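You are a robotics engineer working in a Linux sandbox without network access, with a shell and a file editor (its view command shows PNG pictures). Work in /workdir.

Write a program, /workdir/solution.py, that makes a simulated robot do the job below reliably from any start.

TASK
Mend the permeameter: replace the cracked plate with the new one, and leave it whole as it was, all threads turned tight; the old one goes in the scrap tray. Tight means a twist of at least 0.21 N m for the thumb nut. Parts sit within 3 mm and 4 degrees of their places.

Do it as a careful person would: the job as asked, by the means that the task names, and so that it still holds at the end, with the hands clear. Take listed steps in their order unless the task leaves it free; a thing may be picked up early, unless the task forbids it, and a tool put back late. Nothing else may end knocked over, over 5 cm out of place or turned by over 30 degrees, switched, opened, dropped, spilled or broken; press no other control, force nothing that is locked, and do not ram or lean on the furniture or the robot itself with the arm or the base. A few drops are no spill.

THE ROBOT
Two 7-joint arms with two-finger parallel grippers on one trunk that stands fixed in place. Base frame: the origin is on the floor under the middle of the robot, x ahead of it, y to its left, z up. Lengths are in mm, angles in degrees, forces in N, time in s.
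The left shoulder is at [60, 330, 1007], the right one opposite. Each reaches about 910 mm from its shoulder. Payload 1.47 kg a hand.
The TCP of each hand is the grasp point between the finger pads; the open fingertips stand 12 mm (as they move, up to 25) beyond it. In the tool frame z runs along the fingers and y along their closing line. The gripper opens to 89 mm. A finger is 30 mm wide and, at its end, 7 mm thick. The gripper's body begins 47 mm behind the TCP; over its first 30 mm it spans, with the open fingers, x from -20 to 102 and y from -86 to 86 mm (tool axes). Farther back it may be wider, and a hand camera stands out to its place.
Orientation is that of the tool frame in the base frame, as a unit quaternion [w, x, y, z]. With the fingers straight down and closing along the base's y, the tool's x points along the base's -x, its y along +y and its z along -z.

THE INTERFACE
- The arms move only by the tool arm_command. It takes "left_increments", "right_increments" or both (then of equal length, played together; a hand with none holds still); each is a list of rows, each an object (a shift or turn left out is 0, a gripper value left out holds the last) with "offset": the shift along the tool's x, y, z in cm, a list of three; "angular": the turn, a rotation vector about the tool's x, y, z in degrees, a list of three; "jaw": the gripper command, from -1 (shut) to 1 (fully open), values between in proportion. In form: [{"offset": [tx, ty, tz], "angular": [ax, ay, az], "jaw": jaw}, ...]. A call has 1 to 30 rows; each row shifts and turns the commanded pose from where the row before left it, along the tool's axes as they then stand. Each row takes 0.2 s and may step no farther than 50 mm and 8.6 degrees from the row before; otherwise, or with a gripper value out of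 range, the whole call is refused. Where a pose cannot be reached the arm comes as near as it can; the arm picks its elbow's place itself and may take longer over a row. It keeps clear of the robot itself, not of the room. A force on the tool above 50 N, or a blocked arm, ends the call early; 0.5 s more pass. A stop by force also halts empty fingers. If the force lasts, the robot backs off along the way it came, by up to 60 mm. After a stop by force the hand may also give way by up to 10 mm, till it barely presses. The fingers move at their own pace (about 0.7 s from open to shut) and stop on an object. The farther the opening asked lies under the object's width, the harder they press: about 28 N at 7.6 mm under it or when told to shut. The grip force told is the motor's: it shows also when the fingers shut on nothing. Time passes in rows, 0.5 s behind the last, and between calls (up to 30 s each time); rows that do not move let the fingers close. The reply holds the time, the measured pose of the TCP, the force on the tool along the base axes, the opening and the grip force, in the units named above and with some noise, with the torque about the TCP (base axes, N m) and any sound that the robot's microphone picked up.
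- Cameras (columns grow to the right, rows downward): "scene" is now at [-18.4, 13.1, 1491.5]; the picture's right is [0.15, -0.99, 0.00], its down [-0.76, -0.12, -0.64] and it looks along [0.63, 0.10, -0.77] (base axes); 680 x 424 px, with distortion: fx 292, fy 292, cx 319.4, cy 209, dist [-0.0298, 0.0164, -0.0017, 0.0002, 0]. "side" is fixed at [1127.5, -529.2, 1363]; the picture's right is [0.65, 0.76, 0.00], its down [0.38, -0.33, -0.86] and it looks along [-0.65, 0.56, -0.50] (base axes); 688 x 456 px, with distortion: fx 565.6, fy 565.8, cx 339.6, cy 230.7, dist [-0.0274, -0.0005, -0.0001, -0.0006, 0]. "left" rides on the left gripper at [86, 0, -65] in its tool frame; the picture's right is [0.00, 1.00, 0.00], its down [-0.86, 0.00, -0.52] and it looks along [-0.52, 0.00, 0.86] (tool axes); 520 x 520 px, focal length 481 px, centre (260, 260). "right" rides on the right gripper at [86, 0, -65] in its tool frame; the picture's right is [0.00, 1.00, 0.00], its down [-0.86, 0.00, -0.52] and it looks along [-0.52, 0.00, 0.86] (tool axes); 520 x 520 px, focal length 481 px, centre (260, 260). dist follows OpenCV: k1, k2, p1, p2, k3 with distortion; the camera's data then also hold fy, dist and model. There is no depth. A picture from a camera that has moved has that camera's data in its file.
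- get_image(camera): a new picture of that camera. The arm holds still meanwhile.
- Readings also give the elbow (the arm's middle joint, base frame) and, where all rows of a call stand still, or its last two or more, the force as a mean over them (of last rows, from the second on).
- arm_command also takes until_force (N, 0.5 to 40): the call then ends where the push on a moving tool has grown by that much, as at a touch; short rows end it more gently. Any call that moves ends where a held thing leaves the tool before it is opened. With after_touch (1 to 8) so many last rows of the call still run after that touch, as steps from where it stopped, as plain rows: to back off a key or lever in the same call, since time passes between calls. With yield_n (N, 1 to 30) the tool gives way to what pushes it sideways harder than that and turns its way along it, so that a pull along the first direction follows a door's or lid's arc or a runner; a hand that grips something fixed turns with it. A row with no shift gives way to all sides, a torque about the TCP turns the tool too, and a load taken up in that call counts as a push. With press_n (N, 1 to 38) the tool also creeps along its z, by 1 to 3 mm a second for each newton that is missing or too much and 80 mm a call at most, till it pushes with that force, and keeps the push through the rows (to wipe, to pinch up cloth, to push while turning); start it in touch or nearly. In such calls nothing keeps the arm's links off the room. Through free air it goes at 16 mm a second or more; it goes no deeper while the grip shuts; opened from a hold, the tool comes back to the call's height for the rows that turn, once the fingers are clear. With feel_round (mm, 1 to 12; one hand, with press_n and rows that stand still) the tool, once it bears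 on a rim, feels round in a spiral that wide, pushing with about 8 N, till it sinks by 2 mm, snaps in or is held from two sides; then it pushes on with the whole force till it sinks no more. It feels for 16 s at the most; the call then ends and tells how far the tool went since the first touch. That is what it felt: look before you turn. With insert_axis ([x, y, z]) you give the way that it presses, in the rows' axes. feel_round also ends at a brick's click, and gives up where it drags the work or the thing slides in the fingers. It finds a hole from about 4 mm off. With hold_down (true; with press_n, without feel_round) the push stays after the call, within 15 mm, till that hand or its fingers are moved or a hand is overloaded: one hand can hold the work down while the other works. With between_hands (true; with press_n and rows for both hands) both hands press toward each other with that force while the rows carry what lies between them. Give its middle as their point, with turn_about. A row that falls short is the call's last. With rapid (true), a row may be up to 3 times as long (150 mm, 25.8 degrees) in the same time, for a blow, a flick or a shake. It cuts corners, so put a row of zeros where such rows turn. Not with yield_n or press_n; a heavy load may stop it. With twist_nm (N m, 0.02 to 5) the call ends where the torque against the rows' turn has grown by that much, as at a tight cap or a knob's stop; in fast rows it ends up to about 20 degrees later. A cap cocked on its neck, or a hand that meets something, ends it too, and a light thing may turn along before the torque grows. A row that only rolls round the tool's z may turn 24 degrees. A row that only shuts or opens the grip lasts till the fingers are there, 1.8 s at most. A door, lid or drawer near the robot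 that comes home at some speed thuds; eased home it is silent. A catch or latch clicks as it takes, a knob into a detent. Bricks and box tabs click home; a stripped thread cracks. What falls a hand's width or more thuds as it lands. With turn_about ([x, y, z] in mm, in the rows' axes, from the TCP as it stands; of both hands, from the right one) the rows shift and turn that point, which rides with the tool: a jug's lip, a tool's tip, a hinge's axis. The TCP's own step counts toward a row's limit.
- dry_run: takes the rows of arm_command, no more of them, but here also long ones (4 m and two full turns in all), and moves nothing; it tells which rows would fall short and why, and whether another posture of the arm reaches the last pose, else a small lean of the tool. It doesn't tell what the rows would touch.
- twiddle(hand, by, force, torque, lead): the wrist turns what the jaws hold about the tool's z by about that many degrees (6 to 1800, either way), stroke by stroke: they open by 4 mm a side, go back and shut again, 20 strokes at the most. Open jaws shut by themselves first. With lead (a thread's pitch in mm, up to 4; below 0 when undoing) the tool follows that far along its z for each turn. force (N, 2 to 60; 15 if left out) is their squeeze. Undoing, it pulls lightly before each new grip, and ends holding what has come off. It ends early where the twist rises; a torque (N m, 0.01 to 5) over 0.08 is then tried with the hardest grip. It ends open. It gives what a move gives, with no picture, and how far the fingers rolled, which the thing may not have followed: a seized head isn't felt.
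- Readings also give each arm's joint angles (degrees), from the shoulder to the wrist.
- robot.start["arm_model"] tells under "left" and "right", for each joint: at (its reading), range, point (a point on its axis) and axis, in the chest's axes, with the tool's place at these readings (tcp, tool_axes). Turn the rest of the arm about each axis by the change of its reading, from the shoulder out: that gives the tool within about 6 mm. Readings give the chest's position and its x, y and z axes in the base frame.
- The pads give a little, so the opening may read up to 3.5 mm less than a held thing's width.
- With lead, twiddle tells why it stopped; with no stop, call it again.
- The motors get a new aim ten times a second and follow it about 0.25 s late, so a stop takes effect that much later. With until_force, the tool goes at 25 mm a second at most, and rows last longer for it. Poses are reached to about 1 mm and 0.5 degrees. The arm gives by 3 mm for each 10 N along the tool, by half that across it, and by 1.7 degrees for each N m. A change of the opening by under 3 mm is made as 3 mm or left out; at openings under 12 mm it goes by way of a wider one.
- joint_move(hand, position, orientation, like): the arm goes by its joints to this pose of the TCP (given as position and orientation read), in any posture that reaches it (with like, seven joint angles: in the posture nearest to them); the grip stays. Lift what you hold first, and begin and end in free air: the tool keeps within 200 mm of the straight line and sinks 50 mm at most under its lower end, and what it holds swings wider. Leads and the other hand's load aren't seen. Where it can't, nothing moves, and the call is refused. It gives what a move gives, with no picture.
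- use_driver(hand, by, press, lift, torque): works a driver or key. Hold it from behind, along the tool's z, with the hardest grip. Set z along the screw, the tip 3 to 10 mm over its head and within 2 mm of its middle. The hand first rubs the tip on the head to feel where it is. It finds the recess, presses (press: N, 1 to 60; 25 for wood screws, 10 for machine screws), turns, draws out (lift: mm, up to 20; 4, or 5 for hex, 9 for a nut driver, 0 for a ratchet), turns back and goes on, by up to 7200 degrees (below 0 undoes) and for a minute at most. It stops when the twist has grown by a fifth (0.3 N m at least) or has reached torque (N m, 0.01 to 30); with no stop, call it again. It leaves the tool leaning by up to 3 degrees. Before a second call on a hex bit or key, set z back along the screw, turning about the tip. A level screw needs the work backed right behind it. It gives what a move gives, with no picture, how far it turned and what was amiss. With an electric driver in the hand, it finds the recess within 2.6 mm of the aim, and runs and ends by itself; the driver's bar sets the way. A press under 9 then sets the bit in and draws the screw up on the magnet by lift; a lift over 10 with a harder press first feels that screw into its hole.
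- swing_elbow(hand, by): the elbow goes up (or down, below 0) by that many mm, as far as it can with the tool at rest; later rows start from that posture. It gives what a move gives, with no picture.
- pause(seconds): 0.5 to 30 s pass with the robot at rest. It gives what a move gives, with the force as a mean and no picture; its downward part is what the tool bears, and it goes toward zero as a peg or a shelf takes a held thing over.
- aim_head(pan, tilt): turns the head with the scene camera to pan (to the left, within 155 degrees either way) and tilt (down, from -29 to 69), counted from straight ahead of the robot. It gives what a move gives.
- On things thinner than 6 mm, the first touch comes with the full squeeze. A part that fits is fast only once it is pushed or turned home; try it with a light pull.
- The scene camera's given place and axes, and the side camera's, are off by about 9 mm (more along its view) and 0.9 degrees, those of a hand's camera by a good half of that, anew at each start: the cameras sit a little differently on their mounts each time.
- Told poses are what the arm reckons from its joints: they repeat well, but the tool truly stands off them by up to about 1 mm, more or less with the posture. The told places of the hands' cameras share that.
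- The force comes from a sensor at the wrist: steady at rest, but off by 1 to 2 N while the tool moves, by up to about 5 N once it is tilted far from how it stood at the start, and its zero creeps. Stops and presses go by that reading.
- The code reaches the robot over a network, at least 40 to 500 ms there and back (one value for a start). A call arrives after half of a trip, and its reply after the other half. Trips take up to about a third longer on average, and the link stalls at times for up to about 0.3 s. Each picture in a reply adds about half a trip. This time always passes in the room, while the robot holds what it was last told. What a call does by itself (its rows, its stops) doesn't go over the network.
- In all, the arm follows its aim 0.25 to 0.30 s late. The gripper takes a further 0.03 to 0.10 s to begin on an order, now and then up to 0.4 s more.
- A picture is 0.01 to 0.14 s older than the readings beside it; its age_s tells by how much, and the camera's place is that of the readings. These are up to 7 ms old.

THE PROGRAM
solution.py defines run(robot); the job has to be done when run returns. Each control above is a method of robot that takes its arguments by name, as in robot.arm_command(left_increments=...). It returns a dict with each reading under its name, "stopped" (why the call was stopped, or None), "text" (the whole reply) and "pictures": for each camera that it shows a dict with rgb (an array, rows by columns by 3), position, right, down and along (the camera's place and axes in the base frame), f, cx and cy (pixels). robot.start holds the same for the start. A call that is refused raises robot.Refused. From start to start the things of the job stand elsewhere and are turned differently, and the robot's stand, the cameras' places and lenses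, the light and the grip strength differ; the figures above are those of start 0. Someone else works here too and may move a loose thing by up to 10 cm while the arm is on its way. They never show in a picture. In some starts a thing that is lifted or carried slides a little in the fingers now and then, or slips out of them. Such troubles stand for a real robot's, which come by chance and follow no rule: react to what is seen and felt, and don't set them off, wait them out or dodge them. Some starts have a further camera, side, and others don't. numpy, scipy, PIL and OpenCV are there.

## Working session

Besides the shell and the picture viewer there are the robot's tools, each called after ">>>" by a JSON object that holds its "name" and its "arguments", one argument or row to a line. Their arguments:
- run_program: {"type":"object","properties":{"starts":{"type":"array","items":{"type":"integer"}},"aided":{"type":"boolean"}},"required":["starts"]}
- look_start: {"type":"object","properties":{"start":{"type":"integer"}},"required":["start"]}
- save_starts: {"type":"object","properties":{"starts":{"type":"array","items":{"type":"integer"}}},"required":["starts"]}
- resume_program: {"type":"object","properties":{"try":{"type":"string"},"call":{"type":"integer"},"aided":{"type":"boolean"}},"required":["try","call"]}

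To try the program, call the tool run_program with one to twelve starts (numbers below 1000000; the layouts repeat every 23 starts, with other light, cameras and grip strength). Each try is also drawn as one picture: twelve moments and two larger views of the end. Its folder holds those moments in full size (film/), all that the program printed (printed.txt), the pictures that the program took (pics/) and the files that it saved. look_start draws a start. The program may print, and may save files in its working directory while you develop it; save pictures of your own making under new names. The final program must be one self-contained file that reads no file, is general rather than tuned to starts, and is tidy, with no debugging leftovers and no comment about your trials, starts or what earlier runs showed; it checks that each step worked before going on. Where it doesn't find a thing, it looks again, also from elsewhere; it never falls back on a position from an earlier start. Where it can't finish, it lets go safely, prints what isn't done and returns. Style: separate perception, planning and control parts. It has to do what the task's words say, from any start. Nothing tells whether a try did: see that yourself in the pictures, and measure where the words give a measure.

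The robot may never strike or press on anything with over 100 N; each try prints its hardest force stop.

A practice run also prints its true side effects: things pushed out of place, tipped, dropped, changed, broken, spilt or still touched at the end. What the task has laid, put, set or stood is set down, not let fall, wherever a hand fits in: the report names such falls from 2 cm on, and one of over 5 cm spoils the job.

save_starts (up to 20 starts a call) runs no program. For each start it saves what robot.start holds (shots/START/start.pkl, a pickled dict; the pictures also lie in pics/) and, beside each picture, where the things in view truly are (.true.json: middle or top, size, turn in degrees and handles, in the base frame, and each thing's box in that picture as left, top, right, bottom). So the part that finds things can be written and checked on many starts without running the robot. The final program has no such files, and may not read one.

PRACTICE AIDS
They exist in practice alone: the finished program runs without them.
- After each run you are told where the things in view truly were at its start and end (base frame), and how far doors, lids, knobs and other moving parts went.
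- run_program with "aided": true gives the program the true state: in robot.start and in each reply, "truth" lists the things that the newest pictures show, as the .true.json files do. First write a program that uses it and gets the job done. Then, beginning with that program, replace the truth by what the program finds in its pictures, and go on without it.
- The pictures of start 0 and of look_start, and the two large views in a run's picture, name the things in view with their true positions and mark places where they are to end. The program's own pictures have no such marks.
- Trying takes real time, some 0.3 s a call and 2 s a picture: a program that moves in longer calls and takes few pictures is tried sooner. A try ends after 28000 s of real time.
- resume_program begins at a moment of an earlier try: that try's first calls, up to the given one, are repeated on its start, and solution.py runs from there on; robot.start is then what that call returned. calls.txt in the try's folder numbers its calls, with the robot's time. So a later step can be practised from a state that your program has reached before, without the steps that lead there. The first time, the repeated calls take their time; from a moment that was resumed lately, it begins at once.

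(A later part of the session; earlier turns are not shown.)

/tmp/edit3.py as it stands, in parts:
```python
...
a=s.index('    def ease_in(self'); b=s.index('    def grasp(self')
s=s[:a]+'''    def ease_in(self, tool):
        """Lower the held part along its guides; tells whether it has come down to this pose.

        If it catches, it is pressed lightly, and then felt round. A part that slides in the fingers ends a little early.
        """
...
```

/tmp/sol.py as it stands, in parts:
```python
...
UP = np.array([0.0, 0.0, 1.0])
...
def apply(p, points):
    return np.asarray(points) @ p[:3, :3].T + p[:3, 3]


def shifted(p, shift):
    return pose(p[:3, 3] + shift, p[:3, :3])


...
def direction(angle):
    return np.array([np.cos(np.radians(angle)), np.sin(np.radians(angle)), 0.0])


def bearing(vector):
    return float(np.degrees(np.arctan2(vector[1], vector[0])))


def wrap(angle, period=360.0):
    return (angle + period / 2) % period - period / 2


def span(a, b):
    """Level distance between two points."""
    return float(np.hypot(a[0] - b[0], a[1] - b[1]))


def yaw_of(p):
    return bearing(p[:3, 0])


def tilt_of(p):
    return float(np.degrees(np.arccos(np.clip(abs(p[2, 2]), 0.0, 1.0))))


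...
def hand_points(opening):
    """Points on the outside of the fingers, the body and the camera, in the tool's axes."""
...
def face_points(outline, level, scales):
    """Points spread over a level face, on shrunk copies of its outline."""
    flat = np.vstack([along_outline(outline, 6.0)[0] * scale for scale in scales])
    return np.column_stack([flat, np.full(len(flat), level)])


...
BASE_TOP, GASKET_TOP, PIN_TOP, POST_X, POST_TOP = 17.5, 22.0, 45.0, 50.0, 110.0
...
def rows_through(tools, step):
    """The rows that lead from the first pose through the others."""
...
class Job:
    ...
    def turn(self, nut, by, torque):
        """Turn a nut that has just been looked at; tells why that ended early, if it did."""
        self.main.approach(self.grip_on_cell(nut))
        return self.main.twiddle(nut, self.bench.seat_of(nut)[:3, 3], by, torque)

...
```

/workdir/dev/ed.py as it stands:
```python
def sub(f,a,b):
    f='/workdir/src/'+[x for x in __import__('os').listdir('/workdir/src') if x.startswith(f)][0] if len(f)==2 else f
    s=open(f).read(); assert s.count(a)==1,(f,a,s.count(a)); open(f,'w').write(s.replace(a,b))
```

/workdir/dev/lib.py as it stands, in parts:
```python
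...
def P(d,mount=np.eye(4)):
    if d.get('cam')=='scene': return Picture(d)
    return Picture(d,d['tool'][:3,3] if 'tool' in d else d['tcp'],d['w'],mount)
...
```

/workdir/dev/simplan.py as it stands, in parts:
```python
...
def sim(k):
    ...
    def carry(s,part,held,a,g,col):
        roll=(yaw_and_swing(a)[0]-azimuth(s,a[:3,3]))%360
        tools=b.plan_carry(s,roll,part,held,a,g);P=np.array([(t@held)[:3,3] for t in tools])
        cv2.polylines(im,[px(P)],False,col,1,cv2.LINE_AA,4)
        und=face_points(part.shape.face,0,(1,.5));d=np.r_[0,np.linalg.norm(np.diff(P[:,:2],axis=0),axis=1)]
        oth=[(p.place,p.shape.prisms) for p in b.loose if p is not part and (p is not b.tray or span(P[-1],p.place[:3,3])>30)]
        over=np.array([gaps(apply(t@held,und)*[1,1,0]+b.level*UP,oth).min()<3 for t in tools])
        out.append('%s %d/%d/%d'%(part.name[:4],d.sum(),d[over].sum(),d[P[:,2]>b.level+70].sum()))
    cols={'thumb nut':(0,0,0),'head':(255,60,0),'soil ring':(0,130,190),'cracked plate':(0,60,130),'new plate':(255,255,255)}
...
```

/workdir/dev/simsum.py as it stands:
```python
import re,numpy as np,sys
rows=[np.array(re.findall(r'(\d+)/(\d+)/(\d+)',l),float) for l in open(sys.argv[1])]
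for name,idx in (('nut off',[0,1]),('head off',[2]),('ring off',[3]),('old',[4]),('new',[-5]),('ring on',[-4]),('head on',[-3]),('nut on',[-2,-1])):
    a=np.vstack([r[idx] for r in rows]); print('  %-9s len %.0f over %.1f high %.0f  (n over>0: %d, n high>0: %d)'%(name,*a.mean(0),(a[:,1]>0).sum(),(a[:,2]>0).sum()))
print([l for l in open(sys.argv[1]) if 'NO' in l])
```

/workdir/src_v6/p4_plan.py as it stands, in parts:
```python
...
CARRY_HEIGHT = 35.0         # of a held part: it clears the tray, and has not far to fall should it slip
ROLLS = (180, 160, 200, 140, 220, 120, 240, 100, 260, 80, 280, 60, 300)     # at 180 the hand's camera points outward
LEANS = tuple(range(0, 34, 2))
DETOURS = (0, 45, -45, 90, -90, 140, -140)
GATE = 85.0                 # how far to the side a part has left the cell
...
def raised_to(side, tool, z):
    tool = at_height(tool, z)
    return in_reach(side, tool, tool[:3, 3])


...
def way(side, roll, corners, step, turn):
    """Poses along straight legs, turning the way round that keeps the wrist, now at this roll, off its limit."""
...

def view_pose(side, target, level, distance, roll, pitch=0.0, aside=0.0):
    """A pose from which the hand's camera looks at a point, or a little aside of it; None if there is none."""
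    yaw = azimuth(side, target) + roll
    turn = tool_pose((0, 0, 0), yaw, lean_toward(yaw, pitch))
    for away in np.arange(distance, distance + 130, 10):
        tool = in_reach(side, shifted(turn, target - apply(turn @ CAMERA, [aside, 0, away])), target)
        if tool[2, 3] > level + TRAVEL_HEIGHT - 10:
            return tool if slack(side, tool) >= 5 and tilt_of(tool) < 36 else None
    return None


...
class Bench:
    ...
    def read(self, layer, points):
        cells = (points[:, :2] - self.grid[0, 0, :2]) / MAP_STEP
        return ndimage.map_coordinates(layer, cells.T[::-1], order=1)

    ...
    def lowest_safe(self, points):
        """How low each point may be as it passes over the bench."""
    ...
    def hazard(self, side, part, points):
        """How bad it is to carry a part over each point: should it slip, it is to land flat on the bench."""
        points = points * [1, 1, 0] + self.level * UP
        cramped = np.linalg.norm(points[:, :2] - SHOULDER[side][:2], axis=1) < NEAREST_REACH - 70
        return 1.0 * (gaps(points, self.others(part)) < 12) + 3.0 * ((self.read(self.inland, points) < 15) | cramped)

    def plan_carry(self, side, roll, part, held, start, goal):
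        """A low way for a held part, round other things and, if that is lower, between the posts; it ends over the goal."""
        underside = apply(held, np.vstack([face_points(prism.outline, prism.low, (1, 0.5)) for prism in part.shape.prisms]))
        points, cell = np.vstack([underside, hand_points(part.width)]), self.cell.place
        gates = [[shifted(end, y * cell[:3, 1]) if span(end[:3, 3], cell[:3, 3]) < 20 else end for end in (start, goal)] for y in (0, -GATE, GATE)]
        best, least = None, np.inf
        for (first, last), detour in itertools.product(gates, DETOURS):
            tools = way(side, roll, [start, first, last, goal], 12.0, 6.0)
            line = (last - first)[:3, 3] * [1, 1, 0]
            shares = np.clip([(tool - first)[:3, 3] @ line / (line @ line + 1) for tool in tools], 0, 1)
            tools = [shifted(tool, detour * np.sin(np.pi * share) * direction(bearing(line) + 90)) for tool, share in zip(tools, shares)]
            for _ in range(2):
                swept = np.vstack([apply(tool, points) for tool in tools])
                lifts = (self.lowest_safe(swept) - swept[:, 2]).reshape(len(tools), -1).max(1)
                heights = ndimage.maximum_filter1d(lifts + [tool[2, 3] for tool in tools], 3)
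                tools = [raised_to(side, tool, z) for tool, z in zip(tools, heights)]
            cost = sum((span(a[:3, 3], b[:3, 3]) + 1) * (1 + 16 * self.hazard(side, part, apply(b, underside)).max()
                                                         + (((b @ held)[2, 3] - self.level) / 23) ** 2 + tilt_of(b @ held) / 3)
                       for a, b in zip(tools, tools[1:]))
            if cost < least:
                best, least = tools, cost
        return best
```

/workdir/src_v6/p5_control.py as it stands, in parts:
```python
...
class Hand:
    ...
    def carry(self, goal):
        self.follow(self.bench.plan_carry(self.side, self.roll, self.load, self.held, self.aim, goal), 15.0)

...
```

```bash
cd /workdir && python - <<'E'
exec(open('/workdir/dev/ed.py').read())
s=open('src/p4_plan.py').read()
i=s.index('    def plan_carry(')
s=s[:i]+'''    def exits(self, tool):
        """Where a part may be taken first, if it is on the cell: nowhere, out to either side, or out over the nearer end."""
        outward, across = (tool - self.cell.place)[:3, 3] * [1, 1, 0], GATE * self.cell.place[:3, 1]
        on_cell = np.linalg.norm(outward) < POST_X + 12
        return [shifted(tool, on_cell * shift) for shift in (0 * UP, across, -across, outward)]

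    def plan_carry(self, side, roll, part, held, start, goal):
        """A low way for a held part, round other things and, if that is lower, between the posts; it ends over the goal."""
        underside = apply(held, np.vstack([face_points(prism.outline, prism.low, (1, 0.5)) for prism in part.shape.prisms]))
        points = np.vstack([underside, hand_points(part.width)])
        best, least = None, np.inf
        for (first, last), detour in itertools.product(zip(self.exits(start), self.exits(goal)), DETOURS):
            tools = way(side, roll, [start, first, last, goal], 12.0, 6.0)
            line = (last - first)[:3, 3] * [1, 1, 0]
            shares = np.clip([(tool - first)[:3, 3] @ line / (line @ line + 1) for tool in tools], 0, 1)
            tools = [shifted(tool, detour * np.sin(np.pi * share) * direction(bearing(line) + 90)) for tool, share in zip(tools, shares)]
            for _ in range(2):
                swept = np.vstack([apply(tool, points) for tool in tools])
                lifts = (self.lowest_safe(swept) - swept[:, 2]).reshape(len(tools), -1).max(1)
                heights = ndimage.maximum_filter1d(lifts + [tool[2, 3] for tool in tools], 3)
                tools = [raised_to(side, tool, z) for tool, z in zip(tools, heights)]
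            cost = sum(stride(a, b) * (1 + 16 * self.hazard(side, part, apply(b, underside)).max()
                                       + (((b @ held)[2, 3] - self.level) / 23) ** 2 + tilt_of(b @ held) / 3) for a, b in zip(tools, tools[1:]))
            if cost < least:
                best, least = tools, cost
        kept = best[:1]
        for tool, after in zip(best[1:], best[2:]):
            low = (tool @ held)[2, 3] < self.level + CARRY_HEIGHT + 10
            if low or stride(kept[-1], after) > CARRY_STEP or np.ptp([each[2, 3] for each in (kept[-1], tool, after)]) > 2:
                kept.append(tool)
        return kept + best[-1:]
'''
open('src/p4_plan.py','w').write(s)
sub('p4','''def view_pose(''','''def stride(a, b):
    """The level way from one pose to another, or the way that takes as long as their turn."""
    return max(span(a[:3, 3], b[:3, 3]), abs(wrap(yaw_of(a) - yaw_of(b))) * CARRY_STEP / 8, 1.0)


def view_pose(''')
sub('p4','''ROLLS = (''','''CARRY_STEP = 37.0           # the longest row with a held part; near the bench they are a third of that
ROLLS = (''')
sub('p5','self.aim, goal), 15.0)','self.aim, goal), CARRY_STEP)')
s=open('dev/simplan.py').read()
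s=s.replace("d[P[:,2]>b.level+70].sum()","sum(len(rows_through([u,v],CARRY_STEP)) for u,v in zip(tools,tools[1:]) if max((u@held)[2,3],(v@held)[2,3])>b.level+48)")
open('dev/simplan.py','w').write(s)
E
timeout 570 python dev/simplan.py 0 1 2 3 4 5 6 7 8 9 10 11 > /tmp/after.txt; python dev/simsum.py /tmp/after.txt; cut -c1-200 /tmp/after.txt
```

```text
  nut off   len 308 over 0.0 high 6  (n over>0: 0, n high>0: 23)
  head off  len 267 over 17.8 high 8  (n over>0: 2, n high>0: 12)
  ring off  len 188 over 0.0 high 4  (n over>0: 0, n high>0: 12)
  old       len 257 over 15.3 high 6  (n over>0: 2, n high>0: 12)
  new       len 238 over 0.0 high 7  (n over>0: 0, n high>0: 12)
  ring on   len 186 over 0.0 high 4  (n over>0: 0, n high>0: 12)
  head on   len 277 over 3.5 high 8  (n over>0: 1, n high>0: 12)
  nut on    len 322 over 0.0 high 6  (n over>0: 0, n high>0: 22)
[]
0 41s thum 251/0/8 thum 165/0/8 head 178/0/6 soil 171/0/4 crac 230/92/4 crac 408/50/6 new  254/0/10 soil 171/0/4 head 175/0/6 thum 318/0/4 thum 165/0/9
1 60s thum 183/0/5 thum 307/0/5 head 442/128/8 soil 387/0/3 crac 346/0/4 new  298/0/4 soil 370/0/3 head 442/0/8 thum 183/0/5 thum 307/0/5
2 41s thum 360/0/3 thum 469/0/6 head 362/0/16 soil 243/0/3 crac 258/0/3 crac 250/0/0 new  199/0/7 soil 243/0/3 head 362/0/16 thum 360/0/3 thum 469/0/10
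3 43s thum 387/0/5 thum 480/0/4 head 267/0/6 soil 127/0/3 crac 390/0/4 new  142/0/0 new  229/0/4 soil 122/0/5 head 267/0/6 thum 191/0/7 thum 480/0/4
4 55s thum 281/0/5 thum 360/0/7 head 263/0/6 soil 165/0/4 crac 109/0/4 crac 323/0/11 new  308/0/0 new  366/0/9 soil 164/0/3 head 263/0/6 thum 281/0/5 thum 360/0/7
5 43s thum 230/0/5 thum 294/0/0 head 204/0/6 soil 124/0/4 crac 214/0/8 crac 249/0/0 new  128/0/0 new  206/0/8 soil 124/0/4 head 238/0/6 thum 230/0/5 thum 284/0/0
6 38s thum 164/0/6 thum 200/0/5 head 197/0/6 soil 205/0/3 crac 347/0/5 new  298/0/9 soil 205/0/3 head 197/0/6 thum 164/0/6 thum 392/0/7
7 44s thum 337/0/8 thum 187/0/7 head 203/0/6 soil 124/0/3 crac 201/0/8 crac 236/0/0 new  170/0/0 new  204/0/8 soil 124/0/4 head 238/0/6 thum 358/0/9 thum 501/0/0
8 52s thum 302/0/8 thum 400/0/8 head 385/85/16 soil 166/0/3 crac 158/0/4 crac 294/0/0 new  363/0/0 new  410/0/11 soil 166/0/3 head 385/42/16 thum 352/0/7 thum 400/0/12
9 37s thum 398/0/2 thum 494/0/6 head 258/0/6 soil 174/0/6 crac 245/0/7 new  80/0/0 new  119/0/4 soil 174/0/6 head 303/0/3 thum 297/0/7 thum 494/0/5
10 46s thum 328/0/6 thum 300/0/7 head 234/0/12 soil 252/0/3 crac 419/92/19 new  250/0/14 new  107/0/4 soil 252/0/3 head 234/0/12 thum 328/0/6 thum 300/0/5
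11 41s thum 297/0/5 thum 206/0/7 head 216/0/6 soil 112/0/3 crac 164/0/5 crac 260/0/0 new  160/0/4 soil 111/0/5 head 216/0/6 thum 297/0/5 thum 206/0/7
```

```bash
cd /workdir && python - <<'E'
exec(open('/workdir/dev/ed.py').read())
sub('p4','''            line = (last - first)[:3, 3] * [1, 1, 0]
            shares = np.clip([(tool - first)[:3, 3] @ line / (line @ line + 1) for tool in tools], 0, 1)
            tools = [shifted(tool, detour * np.sin(np.pi * share) * direction(bearing(line) + 90)) for tool, share in zip(tools, shares)]
''','''            legs = [len(way(side, roll, leg, 12.0, 6.0)) - 1 for leg in ([start, first], [last, goal])]
            bulge = np.pad(np.sin(np.linspace(0, np.pi, len(tools) - sum(legs))), legs)
            aside = detour * direction(bearing((last - first)[:3, 3]) + 90)
            tools = [shifted(tool, share * aside) for tool, share in zip(tools, bulge)]
''')
s=open('dev/simplan.py').read()
s=s.replace("        cv2.polylines(im,[px(P)]","        assert span(tools[0][:3,3],a[:3,3])<.1 and span(tools[-1][:3,3],g[:3,3])<.1\n        cv2.polylines(im,[px(P)]")
open('dev/simplan.py','w').write(s)
E
timeout 570 python dev/simplan.py 0 1 2 3 4 5 6 7 8 9 10 11 > /tmp/after.txt; python dev/simsum.py /tmp/after.txt; cut -c1-200 /tmp/after.txt; python -c "
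import cv2;a=cv2.imread('view/a.png');cv2.imwrite('view/a.png',cv2.resize(a[:1200],None,fx=.75,fy=.75,interpolation=cv2.INTER_AREA))"
```

```text
  nut off   len 242 over 0.0 high 6  (n over>0: 0, n high>0: 24)
  head off  len 271 over 17.8 high 8  (n over>0: 2, n high>0: 12)
  ring off  len 188 over 0.0 high 4  (n over>0: 0, n high>0: 12)
  old       len 259 over 15.3 high 6  (n over>0: 2, n high>0: 12)
  new       len 234 over 0.0 high 7  (n over>0: 0, n high>0: 12)
  ring on   len 186 over 0.0 high 4  (n over>0: 0, n high>0: 12)
  head on   len 271 over 3.5 high 8  (n over>0: 1, n high>0: 12)
  nut on    len 240 over 0.0 high 6  (n over>0: 0, n high>0: 24)
[]
0 41s thum 251/0/8 thum 165/0/8 head 178/0/6 soil 171/0/4 crac 230/92/4 crac 408/50/6 new  254/0/10 soil 171/0/4 head 175/0/6 thum 322/0/5 thum 165/0/9
1 60s thum 202/0/5 thum 188/0/6 head 442/128/8 soil 387/0/3 crac 346/0/4 new  274/0/4 soil 370/0/3 head 442/0/8 thum 202/0/5 thum 188/0/6
2 39s thum 154/0/5 thum 227/0/7 head 362/0/16 soil 243/0/3 crac 282/0/4 crac 250/0/0 new  199/0/7 soil 243/0/3 head 362/0/16 thum 154/0/5 thum 227/0/7
3 44s thum 263/0/5 thum 254/0/7 head 291/0/6 soil 127/0/3 crac 390/0/4 new  142/0/0 new  192/0/4 soil 122/0/5 head 291/0/6 thum 191/0/7 thum 254/0/7
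4 57s thum 281/0/5 thum 360/0/7 head 263/0/6 soil 165/0/4 crac 109/0/4 crac 323/0/11 new  308/0/0 new  366/0/9 soil 164/0/3 head 263/0/6 thum 281/0/5 thum 360/0/7
5 42s thum 230/0/5 thum 158/0/5 head 204/0/6 soil 124/0/4 crac 214/0/8 crac 249/0/0 new  128/0/0 new  206/0/8 soil 124/0/4 head 204/0/6 thum 230/0/5 thum 104/0/5
6 37s thum 164/0/6 thum 203/0/5 head 197/0/6 soil 205/0/3 crac 347/0/5 new  298/0/9 soil 205/0/3 head 197/0/6 thum 164/0/6 thum 203/0/5
7 44s thum 364/0/7 thum 187/0/7 head 203/0/6 soil 124/0/3 crac 201/0/8 crac 236/0/0 new  170/0/0 new  204/0/8 soil 124/0/4 head 203/0/6 thum 393/0/9 thum 192/0/5
8 56s thum 318/0/7 thum 253/0/7 head 385/85/16 soil 166/0/3 crac 158/0/4 crac 294/0/0 new  363/0/0 new  426/0/9 soil 166/0/3 head 385/42/16 thum 318/0/7 thum 304/0/6
9 34s thum 191/0/5 thum 276/0/7 head 281/0/6 soil 174/0/6 crac 245/0/7 new  80/0/0 new  119/0/4 soil 174/0/6 head 281/0/6 thum 191/0/5 thum 276/0/7
10 47s thum 312/0/10 thum 306/0/7 head 234/0/12 soil 252/0/3 crac 419/92/19 new  250/0/14 new  107/0/4 soil 252/0/3 head 234/0/12 thum 312/0/7 thum 211/0/5
11 39s thum 301/0/5 thum 206/0/7 head 216/0/6 soil 112/0/3 crac 164/0/5 crac 260/0/0 new  160/0/4 soil 111/0/5 head 216/0/6 thum 301/0/5 thum 206/0/7
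```

View /workdir/view/a.png

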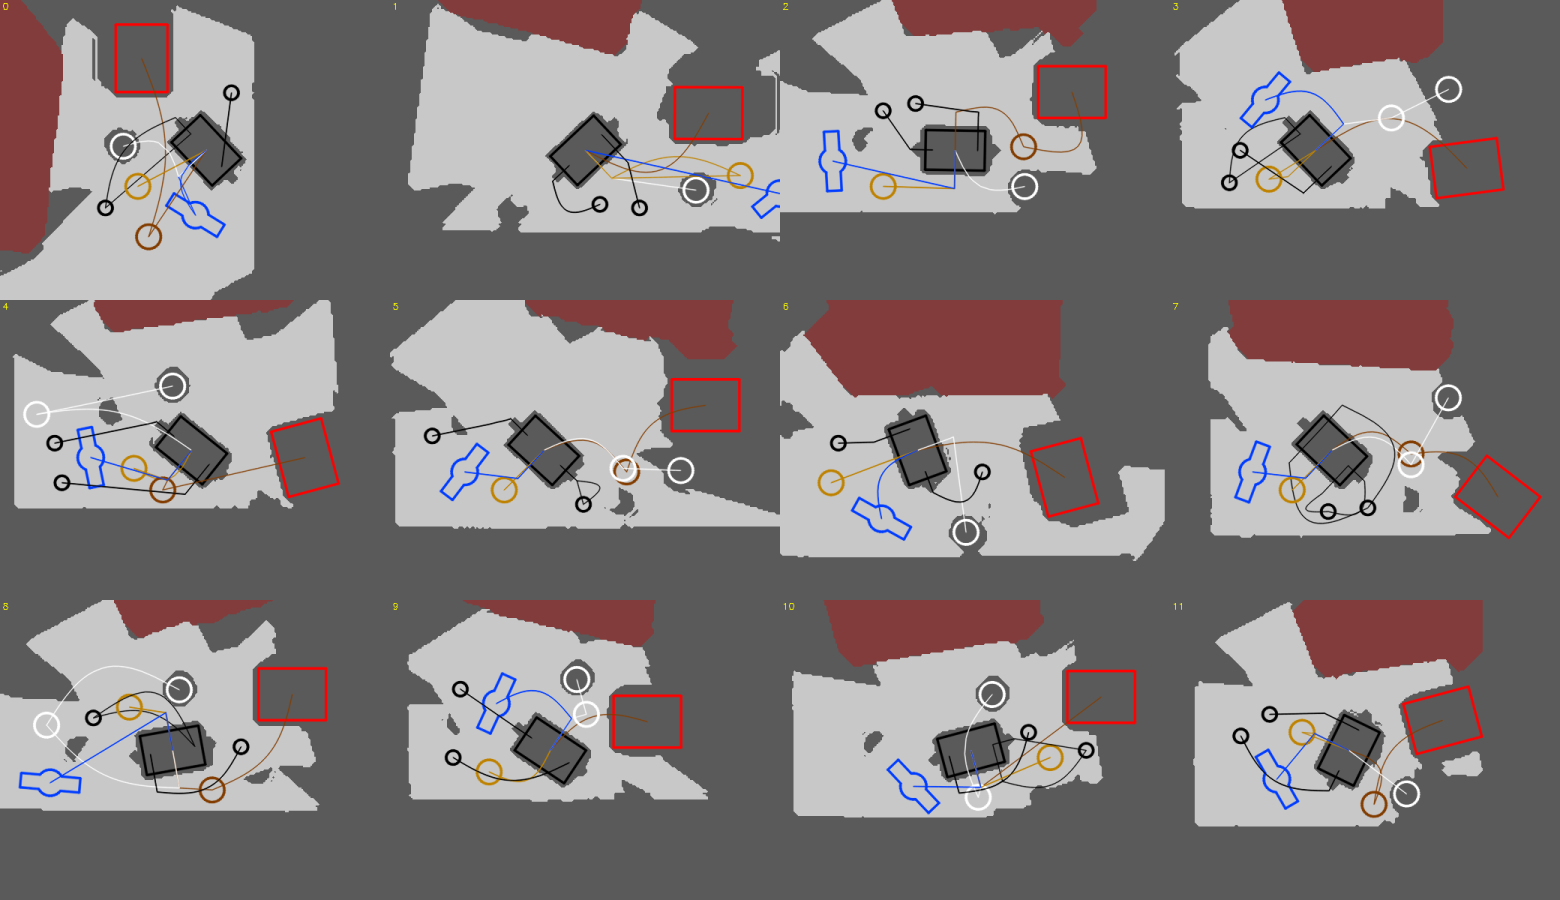

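```bash
cd /workdir && cp -r src src_v7 && cat build.sh && wc -l src/*.py && ./build.sh final && wc -l solution.py && cat src/p1_geom.py src/p2_model.py
```

```text
#!/bin/bash
# build.sh [final]
cd /workdir
out=""
for f in src/p[1-9]_*.py; do [ -n "$out" ] && printf '\n\n'; cat $f | sed -e '/./,$!d'; out=1; done > /tmp/sol.py
if [ "$1" != final ]; then cat dev/wrap.py >> /tmp/sol.py; [ -n "$1" ] && cat "$1" >> /tmp/sol.py; fi
python -m py_compile /tmp/sol.py && cp /tmp/sol.py solution.py && wc -l solution.py
   96 src/p1_geom.py
  142 src/p2_model.py
  369 src/p3_see.py
  346 src/p4_plan.py
  246 src/p5_control.py
  438 src/p6_job.py
   88 src/x_arm.py
 1725 total
1647 solution.py
1647 solution.py
import itertools
from contextlib import suppress
from dataclasses import dataclass
from functools import cached_property

import cv2
import numpy as np
from scipy import ndimage
from scipy.spatial.transform import Rotation

# ======================================================================
# GEOMETRY (mm, degrees; a pose is a 4 x 4 matrix in the base frame)
# ======================================================================

UP = np.array([0.0, 0.0, 1.0])
FINGERS_DOWN = np.diag([-1.0, 1.0, -1.0])


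def rot(vector):
    return Rotation.from_rotvec(vector, degrees=True).as_matrix()


def rotvec(matrix):
    return Rotation.from_matrix(matrix).as_rotvec(degrees=True)


def pose(position=(0.0, 0.0, 0.0), matrix=np.eye(3)):
    out = np.eye(4)
    out[:3, :3], out[:3, 3] = matrix, position
    return out


def upright(position, yaw=0.0):
    return pose(position, rot(yaw * UP))


def inverse(p):
    return pose(-p[:3, :3].T @ p[:3, 3], p[:3, :3].T)


def apply(p, points):
    return np.asarray(points) @ p[:3, :3].T + p[:3, 3]


def shifted(p, shift):
    return pose(p[:3, 3] + shift, p[:3, :3])


def at_height(p, z):
    return shifted(p, (z - p[2, 3]) * UP)


def turned_about(p, point, vector):
    return pose(point, rot(vector)) @ pose(-np.asarray(point)) @ p


def direction(angle):
    return np.array([np.cos(np.radians(angle)), np.sin(np.radians(angle)), 0.0])


def bearing(vector):
    return float(np.degrees(np.arctan2(vector[1], vector[0])))


def wrap(angle, period=360.0):
    return (angle + period / 2) % period - period / 2


def span(a, b):
    """Level distance between two points."""
    return float(np.hypot(a[0] - b[0], a[1] - b[1]))


def yaw_of(p):
    return bearing(p[:3, 0])


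def tilt_of(p):
    return float(np.degrees(np.arccos(np.clip(abs(p[2, 2]), 0.0, 1.0))))


def tool_pose(position, yaw, swing=(0.0, 0.0, 0.0)):
    """Fingers down, turned by yaw, then swung about a level rotation vector."""
    return pose(position, rot(swing) @ rot(yaw * UP) @ FINGERS_DOWN)


def yaw_and_swing(tool):
    axis = np.cross(-UP, tool[:3, 2])
    swing = axis / max(np.linalg.norm(axis), 1e-9) * tilt_of(tool)
    return bearing(-(rot(-swing) @ tool[:3, 0])), swing


def lean_toward(heading, angle):
    """The swing that points the fingers toward a compass heading."""
    return np.cross(-UP, direction(heading)) * angle

# ======================================================================
# MODELS of the robot and of the parts (a part's origin is the middle of its underside)
# ======================================================================

SHOULDER = {"left": np.array([60.0, 330.0, 1007.0]), "right": np.array([60.0, -330.0, 1007.0])}
ARM_LENGTH, WRIST_BACK, WRIST_ASIDE = 648.9, 247.0, 76.0
CAMERA = pose([86.0, 0.0, -65.0], np.array([[0.0, -0.8554, -0.518], [1.0, 0.0, 0.0], [0.0, -0.518, 0.8554]]))
WIDE_OPEN = 89.0


def fingertip(opening):
    """How far the fingertips stand beyond the TCP; the fingers swing on links."""
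    return np.sqrt(55.0 ** 2 - (35.465 - (WIDE_OPEN - opening) / 2) ** 2) - 29.34


def hand_points(opening):
    """Points on the outside of the fingers, the body and the camera, in the tool's axes."""
    fingers = [(x, sign * (opening / 2 + y), fingertip(opening) - z) for x in (-15, 0, 15) for sign in (1, -1)
               for y, z in ((0, 0), (7, 0), (12, 25), (25, 40), (42, 55))]
    across = (-36, -12, 12, 36)
    return np.array([*fingers, *itertools.product((-20, 0, 20), across, [-47]), *itertools.product(range(-60, 41, 25), across, [-90]),
                     *itertools.product((70, 92, 115), (-16, 0, 16), [-60])])


def circle(radius, x=0.0, y=0.0, count=32):
    angle = np.arange(count) * 2 * np.pi / count
    return np.column_stack([x + radius * np.cos(angle), y + radius * np.sin(angle)])


def rectangle(length, width, x=0.0, y=0.0):
    return np.array([[1, 1], [-1, 1], [-1, -1], [1, -1]]) * [length / 2, width / 2] + [x, y]


def along_outline(outline, spacing):
    """Points along a closed outline with their unit tangents."""
    sides = np.roll(outline, -1, 0) - outline
    lengths = np.linalg.norm(sides, axis=1)
    counts = np.maximum(1, np.round(lengths / spacing)).astype(int)
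    index = np.repeat(np.arange(len(outline)), counts)
    share = np.concatenate([(np.arange(n) + 0.5) / n for n in counts])
    return outline[index] + share[:, None] * sides[index], (sides / lengths[:, None])[index]


def face_points(outline, level, scales):
    """Points spread over a level face, on shrunk copies of its outline."""
    flat = np.vstack([along_outline(outline, 6.0)[0] * scale for scale in scales])
    return np.column_stack([flat, np.full(len(flat), level)])


@dataclass
class Prism:
    """An upright solid.

    `edges` names those that show well: t(op) or only its f(ar) side, s(ides), b(ottom); c if it has the part's colour.
    """
    outline: np.ndarray
    low: float
    high: float
    edges: str = "ts"

    def moved(self, shift, edges):
        return Prism(self.outline + shift[:2], self.low + shift[2], self.high + shift[2], edges)

    @cached_property
    def faces(self):
        """Outward normals and offsets of the planes that bound it; the underside comes last."""
        hull = self.outline[cv2.convexHull(np.float32(self.outline), returnPoints=False)[:, 0]]
        sides = np.roll(hull, -1, 0) - hull
        normals = np.column_stack([sides[:, 1], -sides[:, 0], np.zeros(len(hull))]) / np.linalg.norm(sides, axis=1)[:, None]
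        return np.vstack([normals, UP, -UP]), np.r_[np.sum(normals[:, :2] * hull, 1), self.high, -self.low]


@dataclass
class Shape:
    """`face` is the flat outline of one colour, at `level`, by which the part is first picked out."""
    prisms: list
    colour: str
    face: np.ndarray
    level: float
    period: float = 0.0         # its look repeats after this turn; 0 if it is round


def mark(outline, level):
    """A line on a face, such as the rim of a hole."""
    return Prism(outline, level, level, "t")


USUAL_BENCH_HEIGHT = 740.0      # only to begin the search; the true height is then seen and felt
BASE_TOP, GASKET_TOP, PIN_TOP, POST_X, POST_TOP = 17.5, 22.0, 45.0, 50.0, 110.0
HEAD_DISC_TOP, TRAY_FLOOR = 10.3, 4.0
PITCH, THREAD_TRAVEL = 1.25, 7.3
NUT_OUTLINE = circle(15.45 + 0.65 * np.cos(np.arange(56) * np.pi / 4), count=56)
HEAD_OUTLINE = np.vstack([[[66, -16], [66, 16]], circle(29)[3:14], [[-66, 16], [-66, -16]], circle(29)[19:30]])

BASE = Shape([Prism(rectangle(132.3, 88), 0, BASE_TOP, "t"), Prism(circle(27), BASE_TOP, GASKET_TOP, "tc")]
             + [Prism(circle(4, x, count=16), BASE_TOP, POST_TOP - 1, "s") for x in (-POST_X, POST_X)]
             + [mark(circle(3.1, x, count=16), POST_TOP) for x in (-POST_X, POST_X)]
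             + [Prism(circle(3, x, y, 8), BASE_TOP, PIN_TOP, "") for x in (-22, 22) for y in (-22, 22)]
             + [Prism(rectangle(176, 8), 4, 13, "")],
             "black", circle(27), GASKET_TOP, 180)
NEW_PLATE = Shape([Prism(circle(27.1), 1, 8.1, "tsb"), Prism(circle(27.1), 8.1, 8.1, "c")], "white", circle(27), 9)
OLD_PLATE = Shape([Prism(circle(27.1), 1, 8.1, "tsbc")], "brown", circle(27), 9)
RING = Shape([Prism(circle(27), 0, 40.3, "tsbc"), mark(circle(25.4), 40.3)], "brown", circle(27), 40)
HEAD = Shape([Prism(circle(29), 0, HEAD_DISC_TOP, "tsc"), Prism(rectangle(132.2, 32), 10.4, 22, "tsbc"), Prism(circle(2.55, count=12), 22, 42, "t")]
             + [mark(circle(4.9, x, count=16), 22) for x in (-POST_X, POST_X)], "blue", HEAD_OUTLINE, 22, 180)
NUT = Shape([Prism(NUT_OUTLINE, 0, 16.2, "tsc"), mark(circle(4.3, count=14), 16.2)], "black", circle(15.5), 16.2, 360 / 7)
TRAY_OUTLINE = np.vstack([circle(7, x, y, 12)[[3 * k, 3 * k + 1, 3 * k + 2, (3 * k + 3) % 12]] for k, (x, y) in enumerate(rectangle(135.7, 100.3))])
TRAY = Shape([Prism(TRAY_OUTLINE, 0, 27.3, "tc")], "red", rectangle(150, 115), 28, 180)

TRAY_WALLS = ([Prism(rectangle(150, 4, 0, y), 0, 28) for y in (-55.5, 55.5)]
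              + [Prism(rectangle(4, 115, x, 0), 0, 28) for x in (-73, 73)])
CELL_BULK = [Prism(rectangle(176, 88), 0, BASE_TOP), Prism(rectangle(134, 58), 0, POST_TOP + 3)]


@dataclass(eq=False)
class Part:
    name: str
    shape: Shape
    width: float = 0.0          # between the pads
    tips: float = 0.0           # how far over its underside the fingertips grip
    seat: tuple = (0, 0, 0)     # its place in the cell
    entry: float = 0.0          # its height in the cell when it meets the pins or posts that guide it
    place: np.ndarray = None    # where it was last seen

    @property
    def opening(self):
        return self.width + 13

    @property
    def thin(self):
        return self.shape.level < 10


def cell_shape(stack, untouched=False):
    """The base with these parts on it. Once a part has been moved, its edges no longer tell where the base is."""
    top = next((part for part in reversed(stack) if part.shape is not NUT), Part("base", BASE))
    prisms = [prism.moved(np.zeros(3), prism.edges.replace("c", "") if stack else prism.edges) for prism in BASE.prisms]
    for part in stack:
        for prism in part.shape.prisms:
            edges = "" if part is not top else prism.edges if untouched else "c" * ("c" in prism.edges)
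            prisms.append(prism.moved(part.seat, edges))
    return Shape(prisms, top.shape.colour, top.shape.face, top.seat[2] + top.shape.level, 180)
```

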